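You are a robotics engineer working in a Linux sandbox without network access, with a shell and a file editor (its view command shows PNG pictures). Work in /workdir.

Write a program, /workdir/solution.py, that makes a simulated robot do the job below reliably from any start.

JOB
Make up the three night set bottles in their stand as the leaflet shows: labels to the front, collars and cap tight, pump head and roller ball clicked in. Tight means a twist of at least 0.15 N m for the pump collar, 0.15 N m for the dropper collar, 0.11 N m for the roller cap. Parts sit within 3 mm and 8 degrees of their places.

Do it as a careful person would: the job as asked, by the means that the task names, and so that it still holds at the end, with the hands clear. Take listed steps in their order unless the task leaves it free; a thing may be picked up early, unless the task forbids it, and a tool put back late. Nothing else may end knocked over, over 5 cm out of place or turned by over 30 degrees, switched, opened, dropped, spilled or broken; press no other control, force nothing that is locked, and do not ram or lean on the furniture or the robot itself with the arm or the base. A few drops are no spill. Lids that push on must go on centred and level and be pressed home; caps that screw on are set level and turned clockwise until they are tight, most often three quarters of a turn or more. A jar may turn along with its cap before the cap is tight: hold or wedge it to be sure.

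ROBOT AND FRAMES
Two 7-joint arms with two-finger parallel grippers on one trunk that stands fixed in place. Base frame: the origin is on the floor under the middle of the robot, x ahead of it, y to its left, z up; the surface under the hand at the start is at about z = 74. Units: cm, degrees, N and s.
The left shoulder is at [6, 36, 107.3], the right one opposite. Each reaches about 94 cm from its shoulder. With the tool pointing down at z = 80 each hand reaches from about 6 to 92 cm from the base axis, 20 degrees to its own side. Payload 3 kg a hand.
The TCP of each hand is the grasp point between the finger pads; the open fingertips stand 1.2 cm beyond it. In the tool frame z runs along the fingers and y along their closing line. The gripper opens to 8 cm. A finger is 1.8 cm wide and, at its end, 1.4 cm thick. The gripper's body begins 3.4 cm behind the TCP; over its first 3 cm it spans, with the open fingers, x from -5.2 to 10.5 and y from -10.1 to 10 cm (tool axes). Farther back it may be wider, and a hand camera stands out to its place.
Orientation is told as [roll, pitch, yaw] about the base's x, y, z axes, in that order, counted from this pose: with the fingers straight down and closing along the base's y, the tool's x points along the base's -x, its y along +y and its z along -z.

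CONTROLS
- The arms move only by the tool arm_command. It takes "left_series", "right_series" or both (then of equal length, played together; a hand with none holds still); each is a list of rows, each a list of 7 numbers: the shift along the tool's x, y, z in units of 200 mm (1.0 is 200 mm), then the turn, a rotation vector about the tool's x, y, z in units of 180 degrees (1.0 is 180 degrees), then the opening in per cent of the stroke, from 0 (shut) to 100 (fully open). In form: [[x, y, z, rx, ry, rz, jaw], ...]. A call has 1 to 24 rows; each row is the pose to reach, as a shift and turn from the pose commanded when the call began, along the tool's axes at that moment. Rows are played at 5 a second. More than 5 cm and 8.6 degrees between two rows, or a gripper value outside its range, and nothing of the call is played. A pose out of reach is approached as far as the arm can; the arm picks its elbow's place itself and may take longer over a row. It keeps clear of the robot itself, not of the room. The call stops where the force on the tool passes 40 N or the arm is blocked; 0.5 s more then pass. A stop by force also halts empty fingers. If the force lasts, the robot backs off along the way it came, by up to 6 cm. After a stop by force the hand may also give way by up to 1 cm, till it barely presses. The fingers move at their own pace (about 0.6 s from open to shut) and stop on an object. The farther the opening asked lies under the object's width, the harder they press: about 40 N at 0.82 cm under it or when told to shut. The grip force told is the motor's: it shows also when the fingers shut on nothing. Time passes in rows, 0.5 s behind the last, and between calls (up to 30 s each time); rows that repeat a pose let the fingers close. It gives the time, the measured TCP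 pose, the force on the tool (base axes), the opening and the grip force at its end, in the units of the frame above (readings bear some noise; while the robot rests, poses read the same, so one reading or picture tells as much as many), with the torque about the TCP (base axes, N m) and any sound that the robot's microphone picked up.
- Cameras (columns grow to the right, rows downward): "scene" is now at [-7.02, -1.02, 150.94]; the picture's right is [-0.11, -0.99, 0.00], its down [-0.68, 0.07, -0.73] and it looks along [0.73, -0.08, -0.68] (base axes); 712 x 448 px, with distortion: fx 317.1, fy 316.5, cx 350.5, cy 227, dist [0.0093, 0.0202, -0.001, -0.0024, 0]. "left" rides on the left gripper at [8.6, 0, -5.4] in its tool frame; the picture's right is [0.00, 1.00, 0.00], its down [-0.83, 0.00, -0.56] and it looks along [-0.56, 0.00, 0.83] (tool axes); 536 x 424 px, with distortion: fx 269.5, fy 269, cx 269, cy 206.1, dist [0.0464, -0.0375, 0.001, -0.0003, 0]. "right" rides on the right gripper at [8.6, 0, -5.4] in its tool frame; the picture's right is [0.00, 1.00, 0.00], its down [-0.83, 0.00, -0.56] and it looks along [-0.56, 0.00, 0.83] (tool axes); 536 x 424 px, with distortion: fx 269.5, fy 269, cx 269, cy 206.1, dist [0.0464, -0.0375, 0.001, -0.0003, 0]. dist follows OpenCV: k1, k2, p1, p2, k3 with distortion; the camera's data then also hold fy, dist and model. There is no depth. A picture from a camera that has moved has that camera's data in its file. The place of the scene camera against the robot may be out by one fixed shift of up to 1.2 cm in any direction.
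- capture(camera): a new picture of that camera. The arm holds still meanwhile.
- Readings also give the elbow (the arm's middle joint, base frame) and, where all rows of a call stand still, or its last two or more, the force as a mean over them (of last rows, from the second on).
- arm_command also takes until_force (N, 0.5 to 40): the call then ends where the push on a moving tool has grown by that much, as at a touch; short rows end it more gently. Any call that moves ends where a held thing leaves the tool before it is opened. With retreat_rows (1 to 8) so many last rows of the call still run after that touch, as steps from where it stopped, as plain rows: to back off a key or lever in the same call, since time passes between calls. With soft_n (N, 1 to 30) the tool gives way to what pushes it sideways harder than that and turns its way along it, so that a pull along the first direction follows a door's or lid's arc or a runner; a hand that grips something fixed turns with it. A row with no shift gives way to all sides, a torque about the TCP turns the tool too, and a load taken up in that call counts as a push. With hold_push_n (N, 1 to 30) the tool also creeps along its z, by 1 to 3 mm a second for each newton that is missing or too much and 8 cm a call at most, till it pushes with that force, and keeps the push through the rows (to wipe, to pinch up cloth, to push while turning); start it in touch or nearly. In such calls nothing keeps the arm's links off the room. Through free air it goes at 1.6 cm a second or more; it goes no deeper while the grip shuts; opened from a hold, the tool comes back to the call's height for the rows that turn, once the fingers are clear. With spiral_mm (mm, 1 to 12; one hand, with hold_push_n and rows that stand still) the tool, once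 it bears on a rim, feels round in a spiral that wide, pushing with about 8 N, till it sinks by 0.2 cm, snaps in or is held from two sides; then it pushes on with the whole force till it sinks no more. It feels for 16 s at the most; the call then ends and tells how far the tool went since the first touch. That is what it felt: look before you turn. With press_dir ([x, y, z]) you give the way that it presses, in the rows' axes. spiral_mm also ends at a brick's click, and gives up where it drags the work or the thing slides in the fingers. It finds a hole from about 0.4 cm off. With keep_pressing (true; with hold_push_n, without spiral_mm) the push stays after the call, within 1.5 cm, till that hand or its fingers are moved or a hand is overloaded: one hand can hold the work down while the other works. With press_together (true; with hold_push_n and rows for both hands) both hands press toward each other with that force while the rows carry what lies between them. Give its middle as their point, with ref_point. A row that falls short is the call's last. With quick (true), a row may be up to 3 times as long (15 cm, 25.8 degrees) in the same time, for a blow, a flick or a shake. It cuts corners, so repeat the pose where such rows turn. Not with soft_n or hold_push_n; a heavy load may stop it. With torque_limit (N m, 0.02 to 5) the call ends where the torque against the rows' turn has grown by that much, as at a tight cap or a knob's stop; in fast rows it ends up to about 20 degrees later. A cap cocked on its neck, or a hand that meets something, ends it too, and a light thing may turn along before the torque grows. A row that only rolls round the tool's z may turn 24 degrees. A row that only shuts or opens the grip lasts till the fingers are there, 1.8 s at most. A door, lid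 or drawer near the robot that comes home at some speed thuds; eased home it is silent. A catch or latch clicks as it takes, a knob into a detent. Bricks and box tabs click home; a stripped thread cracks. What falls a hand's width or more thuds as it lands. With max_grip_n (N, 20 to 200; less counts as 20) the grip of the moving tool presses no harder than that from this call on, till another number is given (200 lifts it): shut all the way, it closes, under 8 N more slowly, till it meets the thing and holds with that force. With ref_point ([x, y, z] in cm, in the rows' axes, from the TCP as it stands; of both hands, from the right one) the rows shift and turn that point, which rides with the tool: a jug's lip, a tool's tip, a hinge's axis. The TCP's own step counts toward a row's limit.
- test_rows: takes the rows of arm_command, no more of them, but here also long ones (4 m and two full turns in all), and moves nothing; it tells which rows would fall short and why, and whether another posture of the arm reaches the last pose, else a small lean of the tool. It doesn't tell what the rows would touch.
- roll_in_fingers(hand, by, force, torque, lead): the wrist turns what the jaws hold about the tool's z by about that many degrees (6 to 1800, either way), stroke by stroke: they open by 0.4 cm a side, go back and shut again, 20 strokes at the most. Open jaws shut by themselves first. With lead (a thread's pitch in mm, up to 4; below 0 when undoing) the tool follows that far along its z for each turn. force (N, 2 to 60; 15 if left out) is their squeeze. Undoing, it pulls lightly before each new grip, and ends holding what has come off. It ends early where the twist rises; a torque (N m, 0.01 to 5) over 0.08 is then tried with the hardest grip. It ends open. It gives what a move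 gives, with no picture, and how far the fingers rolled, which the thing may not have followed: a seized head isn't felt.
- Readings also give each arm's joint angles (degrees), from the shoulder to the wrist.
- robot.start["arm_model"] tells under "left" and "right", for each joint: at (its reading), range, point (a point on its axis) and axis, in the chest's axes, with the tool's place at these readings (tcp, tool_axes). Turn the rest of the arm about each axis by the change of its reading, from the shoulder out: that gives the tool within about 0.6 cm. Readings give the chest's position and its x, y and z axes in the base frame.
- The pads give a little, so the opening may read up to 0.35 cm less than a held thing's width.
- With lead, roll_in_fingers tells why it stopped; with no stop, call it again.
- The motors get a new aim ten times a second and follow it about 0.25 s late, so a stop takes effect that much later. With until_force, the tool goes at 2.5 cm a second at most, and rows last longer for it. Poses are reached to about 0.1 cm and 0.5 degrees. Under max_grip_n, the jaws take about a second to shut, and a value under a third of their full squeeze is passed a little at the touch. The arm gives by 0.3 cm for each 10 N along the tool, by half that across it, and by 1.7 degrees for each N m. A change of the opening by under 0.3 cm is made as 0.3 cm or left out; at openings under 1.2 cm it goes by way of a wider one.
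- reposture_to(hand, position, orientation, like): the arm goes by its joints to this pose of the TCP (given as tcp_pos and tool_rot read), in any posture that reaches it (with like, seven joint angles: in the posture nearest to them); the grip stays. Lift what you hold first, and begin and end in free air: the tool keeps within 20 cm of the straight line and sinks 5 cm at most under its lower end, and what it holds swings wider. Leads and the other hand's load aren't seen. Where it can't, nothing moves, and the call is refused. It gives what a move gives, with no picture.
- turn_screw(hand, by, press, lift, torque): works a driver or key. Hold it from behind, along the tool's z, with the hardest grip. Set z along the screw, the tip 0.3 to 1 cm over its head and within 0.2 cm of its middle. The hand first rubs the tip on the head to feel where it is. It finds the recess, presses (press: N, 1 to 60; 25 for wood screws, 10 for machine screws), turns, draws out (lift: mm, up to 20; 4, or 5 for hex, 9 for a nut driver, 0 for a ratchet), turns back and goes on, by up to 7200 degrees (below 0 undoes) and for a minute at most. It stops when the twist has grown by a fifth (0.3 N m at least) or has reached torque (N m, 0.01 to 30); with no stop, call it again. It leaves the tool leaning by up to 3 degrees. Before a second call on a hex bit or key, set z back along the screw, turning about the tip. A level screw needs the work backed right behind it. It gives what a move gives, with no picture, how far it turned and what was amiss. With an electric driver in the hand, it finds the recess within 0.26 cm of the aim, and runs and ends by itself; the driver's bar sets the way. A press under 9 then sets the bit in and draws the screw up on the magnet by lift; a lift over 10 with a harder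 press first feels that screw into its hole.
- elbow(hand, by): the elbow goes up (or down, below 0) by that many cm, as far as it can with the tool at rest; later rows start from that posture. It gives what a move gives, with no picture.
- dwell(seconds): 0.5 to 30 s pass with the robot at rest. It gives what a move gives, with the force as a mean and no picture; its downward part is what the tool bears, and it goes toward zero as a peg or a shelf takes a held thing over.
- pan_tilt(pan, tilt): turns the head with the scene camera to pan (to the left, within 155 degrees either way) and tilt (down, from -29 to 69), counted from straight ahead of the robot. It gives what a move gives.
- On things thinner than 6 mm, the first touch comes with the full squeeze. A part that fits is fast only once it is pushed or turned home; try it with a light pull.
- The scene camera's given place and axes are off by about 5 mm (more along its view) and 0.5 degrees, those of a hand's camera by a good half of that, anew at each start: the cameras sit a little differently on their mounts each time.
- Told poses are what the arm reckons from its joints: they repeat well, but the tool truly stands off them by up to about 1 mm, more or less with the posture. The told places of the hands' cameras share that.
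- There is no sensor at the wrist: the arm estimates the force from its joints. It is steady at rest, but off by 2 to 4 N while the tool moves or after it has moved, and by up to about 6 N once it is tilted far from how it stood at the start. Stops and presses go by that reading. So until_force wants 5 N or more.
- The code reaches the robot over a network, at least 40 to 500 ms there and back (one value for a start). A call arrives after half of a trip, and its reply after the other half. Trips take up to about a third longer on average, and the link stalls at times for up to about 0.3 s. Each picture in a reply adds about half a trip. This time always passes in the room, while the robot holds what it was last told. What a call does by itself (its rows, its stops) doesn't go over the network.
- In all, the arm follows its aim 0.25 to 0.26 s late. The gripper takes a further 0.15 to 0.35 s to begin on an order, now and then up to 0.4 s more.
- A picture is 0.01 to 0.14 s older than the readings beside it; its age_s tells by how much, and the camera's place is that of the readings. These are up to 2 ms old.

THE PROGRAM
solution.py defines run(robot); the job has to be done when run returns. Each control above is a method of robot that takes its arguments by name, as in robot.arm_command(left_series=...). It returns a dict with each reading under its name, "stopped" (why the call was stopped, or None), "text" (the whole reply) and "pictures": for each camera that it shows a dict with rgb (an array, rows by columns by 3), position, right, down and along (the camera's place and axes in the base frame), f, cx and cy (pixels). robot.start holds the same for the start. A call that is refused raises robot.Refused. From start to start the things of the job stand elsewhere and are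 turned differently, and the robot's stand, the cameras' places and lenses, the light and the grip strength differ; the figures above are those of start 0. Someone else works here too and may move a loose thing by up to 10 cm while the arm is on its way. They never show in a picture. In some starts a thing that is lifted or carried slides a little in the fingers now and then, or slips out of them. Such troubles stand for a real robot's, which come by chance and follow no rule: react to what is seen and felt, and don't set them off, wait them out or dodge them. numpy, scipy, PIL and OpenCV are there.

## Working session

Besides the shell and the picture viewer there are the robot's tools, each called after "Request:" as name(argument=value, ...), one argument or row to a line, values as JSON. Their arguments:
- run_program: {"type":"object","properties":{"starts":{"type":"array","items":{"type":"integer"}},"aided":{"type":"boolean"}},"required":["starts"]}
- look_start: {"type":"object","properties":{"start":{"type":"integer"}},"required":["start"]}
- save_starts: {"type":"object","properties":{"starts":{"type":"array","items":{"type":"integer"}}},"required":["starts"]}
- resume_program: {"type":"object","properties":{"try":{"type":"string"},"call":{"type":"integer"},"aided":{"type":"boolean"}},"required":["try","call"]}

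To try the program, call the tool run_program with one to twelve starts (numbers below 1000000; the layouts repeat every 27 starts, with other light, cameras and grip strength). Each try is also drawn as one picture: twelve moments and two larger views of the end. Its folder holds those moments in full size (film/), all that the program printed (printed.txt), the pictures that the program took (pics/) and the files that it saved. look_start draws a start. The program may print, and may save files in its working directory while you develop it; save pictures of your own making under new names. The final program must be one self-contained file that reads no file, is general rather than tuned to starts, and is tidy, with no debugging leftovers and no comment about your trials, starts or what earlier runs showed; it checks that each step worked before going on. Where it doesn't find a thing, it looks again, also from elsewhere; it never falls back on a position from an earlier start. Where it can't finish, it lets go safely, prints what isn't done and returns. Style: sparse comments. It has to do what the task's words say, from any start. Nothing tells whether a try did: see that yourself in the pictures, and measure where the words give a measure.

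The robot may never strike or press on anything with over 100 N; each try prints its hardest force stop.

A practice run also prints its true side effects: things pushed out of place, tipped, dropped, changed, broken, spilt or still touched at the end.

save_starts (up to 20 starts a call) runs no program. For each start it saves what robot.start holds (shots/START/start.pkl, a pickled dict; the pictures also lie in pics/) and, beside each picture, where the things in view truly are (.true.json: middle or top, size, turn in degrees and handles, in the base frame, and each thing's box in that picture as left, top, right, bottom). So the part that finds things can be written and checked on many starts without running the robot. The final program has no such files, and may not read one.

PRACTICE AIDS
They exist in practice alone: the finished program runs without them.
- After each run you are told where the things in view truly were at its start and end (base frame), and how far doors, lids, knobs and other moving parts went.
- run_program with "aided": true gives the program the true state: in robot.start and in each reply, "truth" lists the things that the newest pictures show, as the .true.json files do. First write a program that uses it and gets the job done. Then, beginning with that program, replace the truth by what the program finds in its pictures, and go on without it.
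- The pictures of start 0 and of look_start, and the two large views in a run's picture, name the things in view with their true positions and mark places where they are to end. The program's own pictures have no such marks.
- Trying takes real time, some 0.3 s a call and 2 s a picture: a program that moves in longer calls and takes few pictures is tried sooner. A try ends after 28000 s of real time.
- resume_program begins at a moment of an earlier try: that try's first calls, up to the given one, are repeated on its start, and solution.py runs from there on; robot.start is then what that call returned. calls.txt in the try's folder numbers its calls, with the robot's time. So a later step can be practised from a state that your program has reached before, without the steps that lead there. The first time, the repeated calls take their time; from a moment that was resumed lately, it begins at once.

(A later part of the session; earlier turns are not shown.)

```bash
cd /workdir; cat dev/job.py
```

```text
# the height of the grip over a cap's seat while turning
TURNING = {"pump collar": 2.0, "dropper collar": 2.5, "roller cap": 2.6}
# how far a thread turns, how high a loose cap or stem stands, and the twist that counts as tight, with a margin
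THREAD, LOOSE, TIGHT = 900, 0.9, 0.32
CLICKING = ("pump head", "roller ball")


class Job(Bench):
    def __init__(self, robot):
        super().__init__(robot)
        self.taken_from, self.clicked, self.turned = None, set(), 0

    def attempt(self, step, *arguments):
        for tries_left in reversed(range(6)):
            try:
                return step(*arguments)
            except Trouble as trouble:
                print(trouble)
                self.let_go()
                if not tries_left:
                    raise

    def let_go(self):
        """Puts a held thing back where it came from, and lifts the hands off the work."""
        for arm in self.arms:
            try:
                arm.ease()
                if arm.hold:
                    self.lift(arm)
                    self.put_down(arm, self.taken_from)
            except Trouble as trouble:
                print(trouble)
            self.release(arm)

    def choose_arm(self, name, goal):
        pos = self.things[name].pos
        arm = max(self.arms, key=lambda arm: (self.plan_grip(arm, name, goal)[0] > -0.4, arm.reach(pos)))
        self.give_way_to(arm)
        return arm

    def close_on(self, arm, name, pos, axes):
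        part, body = PARTS[name], self.things[name]
        arm.opening = part.width + 1.4
        self.travel(arm, np.r_[pos[:2], body.pos[2] + body.shape.bounds[1, 2] + 2.6], axes)
        if not self.still_there(name, [arm.look()]):
            raise Trouble(f"the {name} has moved")
        arm.move(pos + 0.3 * UP, axes, 1.0, until_force=10)
        arm.settle(pos, axes, within=0.05)
        arm.grip(part.force)
        if not -0.4 < arm.gap - part.width < 0.2:
            raise Trouble(f"the grip missed the {name}")
        arm.hold = Hold(name, body, arm.pos, arm.axes)

    def pick(self, arm, name, goal):
        ease, pos, axes = self.plan_grip(arm, name, goal)
        if ease < -0.8:
            raise Trouble(f"the {name} is out of reach")
        self.close_on(arm, name, pos, axes)
        self.taken_from = arm.load
        self.lift(arm)

    def lift(self, arm):
        arm.move(arm.pos + UP * (1 + length_below(arm.hold.name)), step=1.5)

    def check_load(self, arm, view):
        """Notes it if the held thing has slid down in the fingers."""
        body = arm.load
        snap(body, [view], (0, 0, (-1.8, 0.3)), 0.06)
        fit(body, [view], (0.02, 0.02, 0.2))
        slide = arm.load.pos[2] - body.pos[2]
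        if slide > 0.18:
            arm.hold = Hold(arm.hold.name, arm.load.moved(-slide * UP), arm.pos, arm.axes)

    def hover(self, arm, goal):
        """Brings the held thing over its goal; returns the view from there."""
        rise = PARTS[arm.hold.name].entry + 3
        goal = self.best_turn(arm, arm.hold, goal, rise)[1]
        self.travel(arm, *arm.hold.tool_pose(goal.moved(rise * UP)))
        view = arm.look()
        self.check_load(arm, view)
        return view

    def lower(self, arm, goal, rest):
        """Sets the held thing down on its goal, feeling round for the way in where it catches."""
        name = arm.hold.name
        if name in ROUND:
            goal = goal.moved(spin=arm.load.yaw - goal.yaw)
        height, tip = PARTS[name].entry, -length_below(name)
        for k in range(14):
            pos, axes = arm.hold.tool_pose(goal)
            start = pos + about_z(137.5 * k) @ (0.055 * math.sqrt(k), 0, height + 0.25)
            arm.move(start + 0.25 * UP, axes, 1.0)
            arm.settle(start, axes, arm.hold.offset + arm.hold.axes @ (tip * UP))
            arm.touch_down(pos[2], 14 if name == "pump head" else 6)
            if arm.pos[2] - pos[2] > rest + 0.25:
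                self.check_load(arm, arm.look())
            if name in BOTTLES and arm.load.pos[2] - goal.pos[2] > rest + 0.25:
                arm.stay(2, hold_push_n=8, spiral_mm=3, press_dir=list(-arm.axes[2]))
                arm.ease()
                arm.touch_down(arm.hold.tool_pose(goal)[0][2])
            height = arm.load.pos[2] - goal.pos[2]
            if height < rest + 0.25:
                return
        raise Trouble(f"the {name} doesn't go in")

    def release(self, arm):
        """Opens a little, and rises clear of what was between the fingers."""
        if arm.hold:
            name, load = arm.hold.name, arm.load
            if name == "stand":
                self.follow(name, Body(load.shape, np.r_[load.pos[:2], arm.level], about_z(load.yaw)))
            else:
                self.things[name] = load
        if arm.opening == 0:
            arm.ease()
            arm.open(arm.gap + 1.0)
            arm.shift(3 * UP)

    def put_down(self, arm, goal):
        self.hover(arm, goal)
        self.lower(arm, goal, 0.35)
        self.release(arm)

    def bring_stand_near(self):
        """Moves the empty stand if the arms can't work on it upright where it is."""
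        if self.reach_round(self.stand) > 2.5 and abs(wrap(self.stand.yaw + 90)) < 30:
            return
        arm = self.choose_arm("stand", self.stand)
        self.find_stand(arm)
        goal = self.place_for_stand(self.see(arm, self.stand.pos - (10, 0, 0), 34, 0))
        if goal is None:
            raise Trouble("there is no free place for the stand")
        arm = self.choose_arm("stand", goal)
        self.inspect(arm, "serum bottle")
        goal.pos[2] = arm.level
        self.pick(arm, "stand", goal)
        self.put_down(arm, goal)
        self.find_stand(arm)
        if apart(self.stand.pos, goal.pos) > 1.5:
            raise Trouble("the stand isn't where it was to go")

    def fit_part(self, name):
        if name not in self.things:
            self.search(name)
        arm = self.choose_arm(name, self.place_of(name))
        if name not in self.mounted:
            self.mount(arm, name)
        elif name in CLICKING and name not in self.clicked:
            self.press_again(arm, name)
        if name in CLICKING and name not in self.clicked:
            raise Trouble(f"the {name} doesn't click in")
        self.check_seat(arm, name, LOOSE * (name in (*CAPS, "pump stem")))
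        if name == "pump collar" and not self.turned:
            self.start_thread(arm)
        if name in CAPS:
            self.screw(arm, name)
        if name == "pump collar":
            self.things["pump stem"] = self.place_of("pump stem")

    def mount(self, arm, name):
        if name not in HOLDERS and self.plan_grip(arm, name, self.place_of(name))[0] < 0.2:
            spot = self.free_spot(arm, name)
            self.measure(arm, name)
            self.pick(arm, name, spot)
            self.put_down(arm, spot)
        self.inspect(arm, name)
        self.measure(arm, name)
        self.pick(arm, name, self.place_of(name))
        if not self.still_there("stand", [self.hover(arm, self.place_of(name))]):
            self.inspect(arm, name)
            self.hover(arm, self.place_of(name))
        arm.sounds = ""
        self.lower(arm, self.place_of(name), PARTS[name].rest)
        if name in CLICKING:
            self.click_in(arm, name)
        self.release(arm)
        self.mounted.append(name)
        self.turned = 0

    def click_in(self, arm, name):
        for force in (22, 30, 38, 40):
            if "snap" not in arm.sounds:
                arm.shift(-2.4 * UP, 0.1, until_force=force)
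                arm.ease()
        if "snap" in arm.sounds:
            self.clicked.add(name)

    def press_again(self, arm, name):
        """Takes a fresh, higher grip on a part that sits loose in its place, and presses it home."""
        self.check_seat(arm, name, PARTS[name].rest)
        _, pos, axes = self.plan_grip(arm, name, self.things[name])
        self.close_on(arm, name, pos + 0.1 * UP, axes)
        self.click_in(arm, name)
        self.release(arm)

    def sits(self, arm, name, proud=0.0):
        """Looks whether a part sits in its place, level and the right way round."""
        views, place = self.inspect(arm, name), self.seat_of(name)
        body = self.things[name] = place.moved()
        snap(body, views, (0.2, 0.2, (-0.3, 2.4)), 0.1, spins(0 if name in ROUND else 9, 3), self.assembly)
        share = fit(body, views, 0.1, 2, 0 if name in ROUND else 3, self.assembly)
        if name in BOTTLES:
            turn_label_right(name, body, views)
        if (share < 0.3 or apart(body.pos, place.pos) > 0.45 or body.pos[2] - place.pos[2] > proud + 0.6 or body.tilt > 8
                or name not in ROUND and abs(wrap(body.yaw - place.yaw)) > 8):
            return False
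        if not proud:
            body.pos[2], body.axes = place.pos[2], about_z(body.yaw)
        return True

    def check_seat(self, arm, name, proud):
        """Levels a cap that sits askew; any other loose part that isn't in place is to be fitted anew."""
        if self.sits(arm, name, proud):
            return
        if name in CAPS:
            self.level_cap(arm, name)
            if self.sits(arm, name, proud):
                return
        if name not in self.clicked and not (name in CAPS and self.turned):
            self.mounted.remove(name)
        raise Trouble(f"the {name} doesn't sit right")

    def over_neck(self, arm, height):
        """The tool's pose so high over the lotion bottle's mouth, closing along the stand."""
        mouth = np.r_[self.things["lotion bottle"].world((0, 0, 10))[:2], arm.level + POCKET_FLOOR + 10]
        return mouth + height * UP, tool_axes(self.stand.yaw + 90)

    def go_over_neck(self, arm):
        pos, axes = self.over_neck(arm, 4.3)
        if arm.opening > 2 or apart(arm.pos, pos) > 1:
            self.travel(arm, pos + 2 * UP, axes)
        arm.opening = 1.9
        arm.move(pos, axes, 2.0)

    def see_collar(self, arm):
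        """Centres the lotion bottle's place by a look, and gives the height at which its collar seems to rest, if it shows."""
        self.go_over_neck(arm)
        views, bottle, along = [arm.look()], self.things["lotion bottle"], self.stand.axes[:, 0]
        seen = bottle.moved()
        if fit(seen, views, (0.1, 0.03, 0.03), 0, 1, [body for body in self.assembly if body is not bottle], self.stand.axes) < 0.3:
            return None
        bottle.pos += along * ((seen.pos - bottle.pos) @ along)
        collar = self.things["pump collar"] = self.seat_of("pump collar").moved(LOOSE * UP)
        snap(collar, views, (0.1, 0.1, (-0.45, 0.55)), 0.05, others=self.assembly)
        return collar.pos[2] if fit(collar, views, 0.1, 3, 0, self.assembly) > 0.3 else None

    def feel_collar(self, arm):
        """The height of the pump collar, felt with a fingertip either side of the stem."""
        self.go_over_neck(arm)
        pos, axes = self.over_neck(arm, 3.5)
        arm.settle(pos, axes, within=0.06)
        arm.touch_down(pos[2] - 1.5)
        arm.stay(6)
        height = arm.pos[2]
        arm.shift(0.5 * UP)
        return height

    def let_slip_in(self, arm, height, spin):
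        """Lifts the stem a little, turns it and lets it slide home; leaves it be if the bottle comes along, and tells so."""
        arm.settle(*self.over_neck(arm, 2.95), within=0.04)
        arm.grip(20)
        if not -0.25 < arm.gap - PARTS["pump stem"].width < 0.1:
            raise Trouble("the grip missed the pump stem")
        top, axes, bottle = arm.pos + height * UP, about_z(spin) @ arm.axes, self.things["lotion bottle"]
        arm.shift(1.4 * UP, 0.5)
        seen = bottle.moved()
        snap(seen, [arm.look()], (0.1, 0.1, (-0.3, 1.7)), 0.05, others=[self.stand])
        held = seen.pos[2] - bottle.pos[2] > 0.7
        if held:
            arm.shift(-1.4 * UP, 0.3)
        else:
            arm.move(top, axes)
            arm.settle(top, axes, within=0.035)
        arm.open(1.9)
        return held

    def start_thread(self, arm):
        """The stem is too snug for a push to bring the collar to its thread; sliding in freely, it gets there in time.

        A touch wedges the stem askew, so the collar is felt only when it looks lower than usual."""
        name, seen, held = "pump collar", [], False
        self.stroke(arm, name, 90, 0.5)
        felt = [self.feel_collar(arm)]
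        for k in range(70):
            height, loose = self.see_collar(arm), np.median(felt)
            if height is None:
                self.check_seat(arm, name, LOOSE)
            else:
                seen.append(height)
            if held or height is None or height < np.median(seen) - 0.06:
                felt.append(self.feel_collar(arm))
                if held or felt[-1] < loose - 0.08:
                    angle = self.stroke(arm, name, 120, 0.8)[0]
                    if self.feel_collar(arm) < loose - 0.15 or held:
                        self.turned = max(angle, 1)
                        return
            held = self.let_slip_in(arm, 2.4 + 0.37 * k % 0.8, 11 + 3 * math.sin(2.4 * k))
        raise Trouble("the pump collar doesn't find its thread")

    def level_cap(self, arm, name):
        """Squeezes a cap lightly from two sides and sets it down again."""
        pos, gap = self.seat_of(name).pos + (TURNING[name] + 0.65) * UP, PARTS[name].width + 1.8
        first, last = self.sweep(arm, name, pos, gap)
        for yaw in (first, max(first - 90, last)):
            arm.opening = gap
            self.travel(arm, pos + 4.5 * UP, tool_axes(yaw))
            arm.move(pos, tool_axes(yaw), 1.0, until_force=10)
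            arm.grip(20)
            arm.touch_down(pos[2] - 0.5)
            self.release(arm)

    def sweep(self, arm, name, pos, gap):
        """The yaws between which the hand can turn a cap without meeting the other bottles."""
        obstacles, yaws = self.obstacles(arm, at=pos), arm.middle_yaw(pos) + np.arange(-135, 136, 5)
        rooms = np.array([obstacles.room(pos, tool_axes(yaw), gap) for yaw in yaws])
        for least in (0.25, 0.1):
            free = max(np.split(yaws, np.flatnonzero(rooms < least)), key=len)[2:-1]
            if len(free) > 8:
                free = sorted(free, key=abs)[:31]
                return max(free), min(free)
        raise Trouble(f"there is no room to turn the {name}")

    def stroke(self, arm, name, most, limit, press=11):
        """Turns a cap clockwise, bearing down so that the stand stays; gives the angle, and whether the twist ended it."""
        pos, gap = self.seat_of(name).pos + TURNING[name] * UP, PARTS[name].width + 1.0
        first, last = self.sweep(arm, name, pos, gap)
        arm.opening = gap
        if arm.pos[2] > pos[2] + 1 or apart(arm.pos, pos) > 0.5:
            self.travel(arm, pos + 4.5 * UP, tool_axes(first))
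            arm.move(pos + 0.3 * UP, tool_axes(first), 1.0, until_force=10)
        else:
            arm.roll(arm.yaw - first, 20)
        arm.settle(pos, tool_axes(first), within=0.04)
        arm.grip(33)
        if arm.gap < PARTS[name].width - 0.4:
            self.lose(name)
        if not -0.4 < arm.gap - PARTS[name].width < 0.2:
            raise Trouble(f"the grip missed the {name}")
        arm.shift(-press / 16 * UP, 0.3)
        stopped = arm.roll(min(most, first - last), 7 if most > 70 else 3, torque_limit=limit)["stopped"]
        angle = first - arm.yaw
        arm.ease()
        arm.open(gap)
        return angle, bool(stopped)

    def seat_of(self, name):
        """A part's final pose, counted from its bottle: the pump stem stands proud till its collar draws it down."""
        if PARTS[name].base == "pump stem":
            return Body(SHAPES[name], self.place_of("pump stem").pos + PARTS[name].seat * UP, self.stand.axes)
        return self.place_of(name)

    def turn_home(self, arm, name):
        """Turns a cap, slowly near the thread's end, and tells whether it came to stop the hand twice running."""
        stops = 0
        while stops < 2 and self.turned < 1.5 * THREAD:
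            far = THREAD - 40 - self.turned
            angle, stopped = self.stroke(arm, name, 70 if stops or far < 70 else min(far, 150), TIGHT)
            self.turned += angle
            stops = stops * (angle < 25) + 1 if stopped else 0
            if stops < 2 and not self.still_there("stand", [arm.look()]):
                self.inspect(arm, name)
        return stops > 1

    def screw(self, arm, name):
        """Tightens a cap and looks that it is down; a thread that is stiff at its start gets more force."""
        for _ in range(4):
            stopped = self.turn_home(arm, name)
            self.check_seat(arm, name, LOOSE)
            if self.things[name].pos[2] - self.seat_of(name).pos[2] < (0.55 if stopped and self.turned > 0.7 * THREAD else 0.3):
                return
            if not stopped:
                break
            self.turned += self.stroke(arm, name, 25, 1.0, 18)[0]
        self.turned = 0
        raise Trouble(f"the {name} doesn't screw down")

    def true_nozzle(self):
        """The stem goes on settling under its tight collar and takes the head along; this turns it to the front again."""
        name = "pump head"
        arm = self.choose_arm(name, self.place_of(name))
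        for _ in range(4):
            self.sits(arm, name)
            askew = wrap(self.things[name].yaw - self.stand.yaw)
            if abs(askew) < 3:
                return
            self.close_on(arm, name, *self.plan_grip(arm, name, self.things[name])[1:])
            arm.hold = None
            arm.roll(askew, 1.5)
            self.release(arm)
        raise Trouble("the nozzle doesn't stay to the front")


def run(robot):
    job = Job(robot)
    open_parts = list(PARTS)[1:]
    try:
        job.attempt(job.survey)
        job.attempt(job.bring_stand_near)
        while open_parts:
            job.attempt(job.fit_part, open_parts[0])
            open_parts.pop(0)
        job.attempt(job.true_nozzle)
    except Trouble:
        print("Not done:", ", ".join(open_parts) or "turning the nozzle to the front")
    for arm in job.arms:
        try:
            job.park(arm)
        except Trouble as trouble:
            print(trouble)
```

```bash
cd /workdir; cat dev/bench.py; cat dev/arm.py
```

```text
FOUND = 0.27
TRAYS = ("left tray", "right tray")
SEARCH_ORDER = (*BOTTLES, *CAPS, *HOLDERS, "pump head")


def bottle_of(name):
    return name if name in BOTTLES else bottle_of(PARTS[name].base)


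def length_below(name):
    return PARTS[name].entry if name in HOLDERS else 0.0


def grips_on(name):
    """The ways to hold a thing from above: from each side that suits the fingers, upright or leaning."""
    sides = (90, 180, 270, 0) if name in BOTTLES else (90,) if name in ROUND else (90, 270)
    for pitch in (0, -12, 12, -24, 24):
        for side in sides:
            for at in STAND_WALLS if name == "stand" else (0,):
                point = np.array([at, 0, PARTS[name].grip + 0.016 * abs(pitch)])
                yield Hold(name, Body(SHAPES[name], np.zeros(3), np.eye(3)), point, tool_axes(side, pitch))


class Bench:
    """Knows what stands where on the table, and takes the hands round it."""

    def __init__(self, robot):
        readings = dict(robot.start)
        self.arms = [Arm(robot, readings, side) for side in ("left", "right")]
        self.things, self.scores, self.last_seen, self.mounted = {}, {}, {}, []

    @property
    def stand(self):
        return self.things["stand"]

    @property
    def assembly(self):
        return [self.things[name] for name in ("stand", *self.mounted)]

    def tray_under(self, pos):
        for name in TRAYS:
            if (np.abs((pos - self.things[name].pos) @ self.things[name].axes)[:2] < TRAY_HALF).all():
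                return name
        return None

    def place_of(self, name):
        part = PARTS[name]
        at = BOTTLES[name][0] if name in BOTTLES else 0
        return Body(SHAPES[name], self.things[part.base].world((at, 0, part.seat)), self.stand.axes)

    def follow(self, name, body):
        """Notes a new pose of the stand or a tray; what it carries goes along."""
        old = self.things[name]
        riders = self.mounted if name == "stand" else [other for other, thing in self.things.items()
                                                       if other.endswith("holder") and self.tray_under(thing.pos) == name]
        motion = body.axes @ old.axes.T
        for thing in map(self.things.get, riders):
            thing.pos, thing.axes = body.pos + motion @ (thing.pos - old.pos), motion @ thing.axes
        self.things[name] = body

    def obstacles(self, arm, but=None, at=None):
        """All things but the one named, the one held and those that stand in line with the point at."""
        skipped = (but, arm.hold and arm.hold.name)
        return Obstacles([body for name, body in self.things.items() if name not in skipped
                          and (at is None or name in ("stand", *TRAYS) or apart(body.pos, at) > 1.5)], arm.level + TRAY_FLOOR)

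    def travel(self, arm, pos, axes):
        """Up, across as low as is clear of things, and down."""
        obstacles, start, start_axes = self.obstacles(arm), arm.pos, arm.axes
        swing = arm.wrist_yaw(pos, axes) - arm.yaw
        lean = rotvec(about_z(-swing) @ axes @ start_axes.T)
        steps = np.linspace(0, 1, 2 + int(apart(pos, start) + abs(swing) / 5))
        for height in np.arange(min(start[2], pos[2]), 108):
            first, last = (np.r_[p[:2], max(p[2], height)] for p in (start, pos))
            if all(obstacles.room(first + (last - first) * t, about_z(swing * t) @ turn(lean * t) @ start_axes,
                                  max(arm.gap, arm.opening), arm.hold) > (2.0 if arm.hold else 1.2) for t in steps):
                break
        if height > start[2]:
            arm.move(arm.drawn_in(first, start_axes), step=3)
        if height > pos[2]:
            arm.move(arm.drawn_in(last, axes), axes)
        arm.move(pos, axes, 3)

    def park(self, arm):
        home = np.array([46, 46 * arm.sign, 102])
        if np.linalg.norm(arm.pos - home) > 2:
            self.travel(arm, home, tool_axes())

    def give_way_to(self, arm):
        self.park(self.arms[arm.side == "left"])

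    def see(self, arm, point, distance, yaw, pitch=0.0):
        obstacles = self.obstacles(arm)
        for farther in range(0, 20, 2):
            pos, axes = arm.pose_to_see(point, distance + farther, yaw, pitch)
            if obstacles.room(pos, axes, max(arm.gap, arm.opening), arm.hold) > 2:
                break
        self.travel(arm, pos, axes)
        return arm.look()

    def best_turn(self, arm, hold, body, rise):
        """How much room and reach the hand has with the body held so, and the body at the turn where that is most."""
        obstacles = self.obstacles(arm, hold.name, body.pos)

        def ease(turned):
            pos, axes = hold.tool_pose(turned)
            reach = min(arm.reach(pos, axes), arm.reach(pos + rise * UP, axes))
            room = obstacles.room(pos, axes, PARTS[hold.name].width + 1.4)
            return (min(2.5 * room, reach / 2, arm.wrist_room(pos, axes) / 20, 1.0)
                    - max(1.5 - room, 0) / 8 - abs(arm.wrist_yaw(pos, axes)) / 1000)

        turns = [body.moved(spin=spin) for spin in (range(0, 360, 15) if hold.name in ROUND else [0])]
        return max(((ease(turned), turned) for turned in turns), key=lambda option: option[0])

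    def plan_grip(self, arm, name, goal):
        """The grip that suits both the thing's place and its goal: its ease, and the tool's pose."""
        options = []
        for hold in grips_on(name):
            ease, body = self.best_turn(arm, hold, self.things[name], 1 + length_below(name))
            ease = min(ease, self.best_turn(arm, hold, goal, PARTS[name].entry + 3)[0])
            pos, axes = hold.tool_pose(body)
            options.append((ease - 2 * abs(axes[2, 0]), pos, axes))
        return max(options, key=lambda option: option[0])

    def survey(self):
        for arm in self.arms:
            self.park(arm)
        self.find_in_scene()
        for arm, tray in zip(self.arms[::-1], TRAYS[::-1]):
            self.give_way_to(arm)
            centre = self.things[tray].pos
            views = self.views_round(arm, centre)
            calibrate_on_pads(arm, views[0])
            self.calibrate(arm)
            for view in views:
                view.mount(arm.mount)
            self.find_things(arm, centre, views)

    def find_in_scene(self):
        arm, middle, yaws = self.arms[0], np.array([70, 0, TABLE]), range(0, 180, 10)
        for pan in (None, 0, 20, -20):
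            if pan is not None:
                arm.call("pan_tilt", pan=pan, tilt=47)
            view = View(arm.call("capture", camera="scene")["pictures"]["scene"], np.zeros(6))
            trays = likely_places(SHAPES["tray"], [view], middle, 55, 1.5, yaws, 2)
            bodies = sorted(trays, key=lambda tray: -tray.pos[1]) + likely_places(SHAPES["stand"], [view], middle, 45, 1.0, yaws, 1)
            if len(bodies) == 3 and all(view.paint_score(body, np.zeros((1, 3))) > 0.35 for body in bodies):
                self.things.update(zip((*TRAYS, "stand"), bodies))
                return
        raise Trouble("the stand and the trays aren't in sight")

    def find_stand(self, arm):
        for distance, aside in ((26, 0), (36, 0), (36, 12), (36, -12)):
            view = self.see(arm, self.stand.pos + (0, aside, STAND_TOP), distance, 0)
            body, score = locate("stand", [view], self.stand.pos, 18, lambda _: arm.level)
            if score > FOUND:
                self.follow("stand", body)
                return view
        raise Trouble("the stand isn't in sight")

    def calibrate(self, arm):
        first = arm.mount
        for _ in range(3):
            views, top = [self.find_stand(arm)], self.stand.world((0, 0, STAND_TOP))
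            views += [self.see(arm, top, 20, yaw * arm.sign, pitch) for yaw, pitch in ((-75, 0), (40, -15))]
            if calibrate_on_stand(arm, views, self.stand) > 0.55:
                arm.level = self.stand.pos[2]
                return
            arm.mount = first
        raise Trouble(f"the {arm.side} camera can't be calibrated")

    def views_round(self, arm, centre):
        return [self.see(arm, centre + (0, aside * arm.sign, 1), distance, yaw * arm.sign)
                for aside, distance, yaw in ((-5, 34, 0), (0, 28, 50), (0, 28, -50))]

    def find_things(self, arm, centre, views):
        """Finds anew the trays and the loose parts that these views show."""
        for name in TRAYS:
            old = self.things[name]
            if apart(old.pos, centre) < 17:
                body, score = locate("tray", views, old.pos, 13, lambda _: arm.level)
                if score > FOUND:
                    self.follow(name, body.moved(spin=180 * (abs(wrap(body.yaw - old.yaw)) > 90)))
        loose = [name for name in SEARCH_ORDER if name not in self.mounted]
        for name in loose:
            if name in self.things and apart(self.things[name].pos, centre) < 14:
                self.lose(name)
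        for name in loose:
            taken = [body.pos for other, body in self.things.items() if other in SEARCH_ORDER and other != name]
            body, score = locate(name, views, centre, 20, lambda pos: arm.level + TRAY_FLOOR * bool(self.tray_under(pos)), taken)
            if score > (self.scores[name] if name in self.things else FOUND):
                self.things[name], self.scores[name] = body, score
                self.things.update({name + " holder": holder for holder in holder_of(name, body)})

    def lose(self, name):
        self.last_seen[name] = self.things.pop(name).pos
        if name in self.mounted:
            self.mounted.remove(name)

    def search(self, name):
        """Looks for a part where it was last, then all over the working place."""
        spots = [self.things[other].pos + (ahead, 0, 0) for ahead in (0, -12) for other in (*TRAYS, "stand")]
        if name in self.last_seen:
            spots.sort(key=lambda spot: apart(spot, self.last_seen[name]))
            spots.insert(0, np.r_[self.last_seen[name][:2], TABLE])
        for spot in spots:
            arm = max(self.arms, key=lambda arm: arm.reach(spot))
            self.give_way_to(arm)
            self.find_things(arm, spot, self.views_round(arm, spot))
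            if name in self.things:
                return
        raise Trouble(f"the {name} can't be found")

    def still_there(self, name, views):
        """Whether the views show the thing about where it was; its pose is left as it is."""
        body = self.things[name]
        others = self.assembly if name == "stand" else holder_of(name, body)
        return fit(body.moved(), views, 0.1, 0, 1, [other for other in others if other is not body]) > 0.35

    def measure(self, arm, name):
        """Measures a loose thing from close by; one that isn't there is marked as lost."""
        body = self.things[name]
        point = body.world((0, 0, PARTS[name].grip))
        views = [self.see(arm, point, 16, yaw * arm.sign) for yaw in (-45, 15)]
        refine(name, body, views)
        if likeness(body, views, holder_of(name, body)) < FOUND:
            self.lose(name)
            raise Trouble(f"the {name} is no longer where it was")

    def track_stand(self, views, pivot=(0, 0, 0), span=3):
        stand, riders = self.stand.moved(), self.assembly[1:]
        snap(stand, views, (0.4, 0.4, 0), 0.1, spins(span, 1.5), riders, pivot=pivot)
        if fit(stand, views, (0.3, 0.3, 0.05), 0, 2, riders) < 0.4:
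            return False
        self.follow("stand", stand)
        return True

    def inspect(self, arm, name):
        """Measures the stand at a part's place, and the bottle there with what is on it."""
        bottle = bottle_of(name)
        at, *_, height, _ = BOTTLES[bottle]
        for _ in range(3):
            point = self.stand.world((at, 0, height if bottle in self.mounted else STAND_TOP))
            views = [self.see(arm, point, 16, self.stand.yaw + 90 + 4 * at + aside * arm.sign) for aside in (-32, 32)]
            if self.track_stand(views):
                if bottle in self.mounted:
                    body = self.things[bottle] = self.place_of(bottle)
                    fit(body, views, 0.06, 0, 1, self.assembly, reaches=(4, 3, 2, 2, 1.5))
                    body.pos[2] = arm.level + POCKET_FLOOR
                if PARTS[name].base == "pump stem" and name not in self.mounted:
                    fit(self.things["pump stem"], views, 0.08, 1, 0, self.assembly, reaches=(4, 3, 2, 2, 1.5))
                return views
            self.find_stand(arm)
        raise Trouble("the stand can't be measured")

    def place_for_stand(self, view):
        """The nearest pose on bare table where the stand faces the robot and both arms reach its pockets."""
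        trays = [self.things[name] for name in TRAYS]
        outline = np.vstack([tray.world(tray.shape.points) for tray in trays])
        yaw = self.stand.yaw if abs(wrap(self.stand.yaw + 90)) < 30 else -90
        footprint, wood = grid((STAND_HALF[0] + 2, STAND_HALF[1] + 2.3, 0), 1), cv2.blur(view.paint("wood"), (7, 7))

        def free(body):
            if box_distance((outline - body.pos) @ body.axes, body.shape.bounds[None]).min() < 1.2:
                return False
            points = body.world(footprint)
            pixels = view.project(points)
            covered = np.any([thing.hides(points, view.eye, 0.8) for thing in (self.stand, *trays, *view.blockers)], 0)
            return np.mean(covered | view.inside(pixels) & (view.sample(wood, pixels[:, None])[:, 0] > 0.3)) > 0.97

        bodies = [Body(self.stand.shape, self.stand.pos + shift, about_z(yaw)) for shift in grid(((-18, 2), 12, 0), 1)]
        bodies.sort(key=lambda body: apart(body.pos, self.stand.pos) / 10 - min(self.reach_round(body), 4))
        return next(filter(free, bodies), None)

    def free_spot(self, arm, name):
        """An upright pose on a tray, in easy reach and away from the other things."""
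        others = [body.pos for other, body in self.things.items() if other not in (name, *TRAYS)]
        spots = np.vstack([self.things[tray].world(grid((10, 4.5, 0), 1.5)) for tray in TRAYS])
        spot = max(spots, key=lambda pos: min(*(apart(pos, other) for other in others), arm.reach(pos + 6 * UP) + 2, 9)
                   - apart(pos, self.things[name].pos) / 20)
        return Body(SHAPES[name], np.r_[spot[:2], arm.level + TRAY_FLOOR], self.stand.axes)

    def reach_round(self, stand):
        left, right = self.arms
        return min(arm.reach(stand.world((BOTTLES[name][0], 0, 10))) for arm, name in
                   ((left, "lotion bottle"), (left, "eye gel bottle"), (right, "serum bottle")))


class Trouble(Exception):
    pass


class Slipped(Trouble):
    pass


def tool_axes(yaw=0.0, pitch=0.0):
    return about_z(yaw) @ turn([0, pitch, 0]) @ TOOL_DOWN


def rotvec(matrix):
    return Rotation.from_matrix(matrix).as_rotvec(degrees=True)


class Hold:
    """How a gripped thing sits in the tool's frame."""

    def __init__(self, name, body, pos, axes):
        self.name, self.offset, self.axes = name, (body.pos - pos) @ axes, axes.T @ body.axes
        self.offset[1] *= name == "stand"

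    def body(self, pos, axes):
        return Body(SHAPES[self.name], pos + axes @ self.offset, axes @ self.axes)

    def tool_pose(self, body):
        axes = body.axes @ self.axes.T
        return body.pos - axes @ self.offset, axes


class Arm:
    def __init__(self, robot, readings, side):
        self.robot, self.readings, self.side = robot, readings, side
        self.sign = 1 if side == "left" else -1
        self.opening, self.hold, self.sounds = 8.0, None, ""
        self.mount, self.level = np.zeros(6), TABLE
        self.eye_in_tool = (readings["pictures"][side]["position"] - self.pos) @ self.axes
        model = readings["arm_model"][side]
        shoulder, elbow, wrist = np.array(model["point"])[[1, 3, 5]]
        self.shoulder = shoulder + readings["chest position"]
        self.span = np.linalg.norm(elbow - shoulder) + np.linalg.norm(wrist - elbow)
        hand, along = model["tcp"] - wrist, np.array(model["axis"][6])
        self.hand_length, self.hand_offset = abs(hand @ along), np.linalg.norm(np.cross(hand, along))

    pos = property(lambda self: np.array(self.readings[self.side + "_tcp_pos"], float))
    force = property(lambda self: np.array(self.readings[self.side + "_ft_force"], float))
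    twist = property(lambda self: self.readings[self.side + "_ft_torque"][2])
    gap = property(lambda self: self.readings[self.side + "_finger_gap"])
    yaw = property(lambda self: self.wrist_yaw(self.pos, self.axes))
    load = property(lambda self: self.hold.body(self.pos, self.axes))

    @property
    def axes(self):
        return Rotation.from_euler("xyz", self.readings[self.side + "_tool_rot"], degrees=True).as_matrix() @ TOOL_DOWN

    def middle_yaw(self, pos):
        return math.degrees(math.atan2(pos[1] - self.shoulder[1], pos[0] - self.shoulder[0])) - 45 * self.sign

    def wrist_yaw(self, pos, axes):
        """The tool's yaw, counted the way round that the wrist can get there."""
        middle = self.middle_yaw(pos)
        return middle + wrap(math.degrees(math.atan2(-axes[0, 1], axes[1, 1])) - middle)

    def wrist_room(self, pos, axes):
        return 145 - abs(self.wrist_yaw(pos, axes) - self.middle_yaw(pos))

    def reach(self, pos, axes=TOOL_DOWN):
        """How much farther the arm could stretch at this pose."""
        way = (pos - self.shoulder) @ axes - self.hand_length * UP
        return self.span - math.hypot(way[2], math.hypot(*way[:2]) - self.hand_offset)

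    def drawn_in(self, pos, axes):
        return pos + unit((self.shoulder - pos) * (1, 1, 0)) * max(1.5 - self.reach(pos, axes), 0) * 1.1

    def call(self, control, **arguments):
        try:
            reply = getattr(self.robot, control)(**arguments)
        except self.robot.Refused as refusal:
            raise Trouble(f"a call was refused: {refusal}") from refusal
        self.readings.update(reply)
        self.sounds += str(reply.get("heard") or "")
        if self.hold and self.gap < 0.3:
            name, self.hold = self.hold.name, None
            raise Slipped(f"the {name} slipped out of the fingers")
        return reply

    def play_rows(self, rows, **options):
        jaw = float(np.clip(self.opening / 0.08, 0, 100))
        return self.call("arm_command", **{self.side + "_series": [[*map(float, row), jaw] for row in rows]}, **options)

    def play(self, steps, **options):
        """Plays (shift, turn) steps given in base axes, counted from the pose last commanded."""
        axes = self.axes
        return self.play_rows([np.r_[shift @ axes / 20, spin @ axes / 180] for shift, spin in steps], **options)

    def stay(self, rows=2, **options):
        return self.play_rows(np.zeros((rows, 6)), **options)

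    def roll(self, angle, step, **options):
        """Turns about the tool's own axis; clockwise from above where the angle is positive."""
        n = math.ceil(abs(angle) / step + 0.01)
        return self.play_rows([(0, 0, 0, 0, 0, angle * (i + 1) / n / 180) for i in range(n)], **options)

    def shift(self, shift, step=1.0, **options):
        n = int(np.clip(math.ceil(np.linalg.norm(shift) / step), 1, 24))
        return self.play([(shift * (i + 1) / n, np.zeros(3)) for i in range(n)], **options)

    def move(self, pos, axes=None, step=4.0, **options):
        axes = self.axes if axes is None else axes
        shift, spin = pos - self.pos, rotvec(axes @ self.axes.T)
        swing = self.wrist_yaw(pos, axes) - self.yaw
        n = math.ceil(max(np.linalg.norm(shift) / step, max(np.linalg.norm(spin), abs(swing)) / 7.5) * 1.3 + 0.01)
        if n > 24:
            self.move(self.pos + shift / 2, about_z(swing / 2) @ self.axes, step, **options)
            return self.move(pos, axes, step, **options)
        t = np.arange(1, n + 1) / n
        t = t - 0.3 * np.sin(2 * np.pi * t) / (2 * np.pi)
        reply = self.play([(shift * k, spin * k) for k in t], **options)
        if reply["stopped"]:
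            self.stay(3)
            raise Trouble(f"the {self.side} arm was stopped: {reply['stopped']}")

    def settle(self, pos, axes, point=np.zeros(3), within=0.03):
        """Hops till a point of the tool stands where the pose wants it; the arm ignores smaller steps."""
        goal = pos + axes @ point
        for attempt in range(8):
            miss, spin = goal - self.pos - self.axes @ point, rotvec(axes @ self.axes.T)
            if np.linalg.norm(miss) > 1.5 or np.linalg.norm(spin) > 5:
                raise Trouble(f"the {self.side} arm doesn't get to its place")
            askew = np.linalg.norm(spin) > 0.5 and attempt < 3
            if np.linalg.norm(miss[:2]) < within + 0.004 * attempt and abs(miss[2]) < 0.12 and not askew:
                break
            spin = spin * askew
            shift = miss * (0.7 if np.linalg.norm(miss) < 0.15 else 1) - np.cross(np.radians(spin), self.axes @ point)
            self.play([(shift + 0.25 * UP, spin + UP * askew), (shift, spin)])

    def touch_down(self, z, force=6):
        """Lowers the tool to a little under z, or till it bears on something."""
        if self.pos[2] - z > 2 and self.shift(UP * (z + 1.2 - self.pos[2]), 0.3, until_force=force)["stopped"]:
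            self.shift(0.2 * UP)
        for _ in range(4):
            if self.pos[2] < z - 0.25 or self.shift(UP * max(z - 0.5 - self.pos[2], -2.4), 0.1, until_force=force)["stopped"]:
                break

    def ease(self):
        """Takes back a push that is left on the tool."""
        if self.force[2] > 6:
            self.shift(UP * (self.force[2] - 3) / 18, 0.3)

    def open(self, gap):
        self.opening, self.hold = min(gap, 8.0), None
        self.stay(3)

    def grip(self, force):
        self.opening = 0.0
        self.stay(4, max_grip_n=force)

    def fingers(self, shape):
        return [Body(SHAPES[shape], self.pos + self.axes[:, 1] * k * self.gap / 2, self.axes * (1, k, 1)) for k in (1, -1)]

    def look(self):
        picture = self.call("capture", camera=self.side)["pictures"][self.side]
        blockers = self.fingers("finger") + ([self.load] if self.hold else [])
        view = View(dict(picture, position=self.pos + self.axes @ self.eye_in_tool), self.mount, blockers)
        view.pads = self.fingers("pad")
        return view

    def pose_to_see(self, point, distance, yaw, pitch=0.0):
        axes = tool_axes(yaw, pitch)
        return self.drawn_in(point - axes @ (np.array([-0.45, 0, 0.893]) * distance + self.eye_in_tool), axes), axes


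def box_distance(points, boxes):
    return np.linalg.norm(np.maximum(np.maximum(boxes[:, :1] - points, points - boxes[:, 1:]), 0), axis=2).min(0)


class Obstacles:
    def __init__(self, bodies, floor):
        self.points = np.vstack([body.world(body.shape.surface) for body in bodies] + [np.zeros(3)])
        self.floor = floor

    def room(self, pos, axes, gap, hold=None):
        """The least distance from the hand, and from what it holds, to these things; at most 3 cm."""
        points = self.points[np.linalg.norm(self.points[:, :2] - pos[:2], axis=1) < 16]
        fingers = FINGER_BOXES + (0, gap / 2, 0)
        fingers[0, 1, 2] = 1.2
        boxes, local = np.vstack([fingers, PALM_BOXES]), (points - pos) @ axes
        local[:, 1] = np.abs(local[:, 1])
        distance = box_distance(local, boxes)
        if hold:
            body = hold.body(pos, axes)
            distance = np.minimum(distance, box_distance((points - body.pos) @ body.axes, body.shape.bounds[None]))
        lowest = pos[2] + (boxes * axes[2]).min(1).sum(1).min()
        return min(np.min(distance, initial=3.0), 10 * (lowest - self.floor))
```

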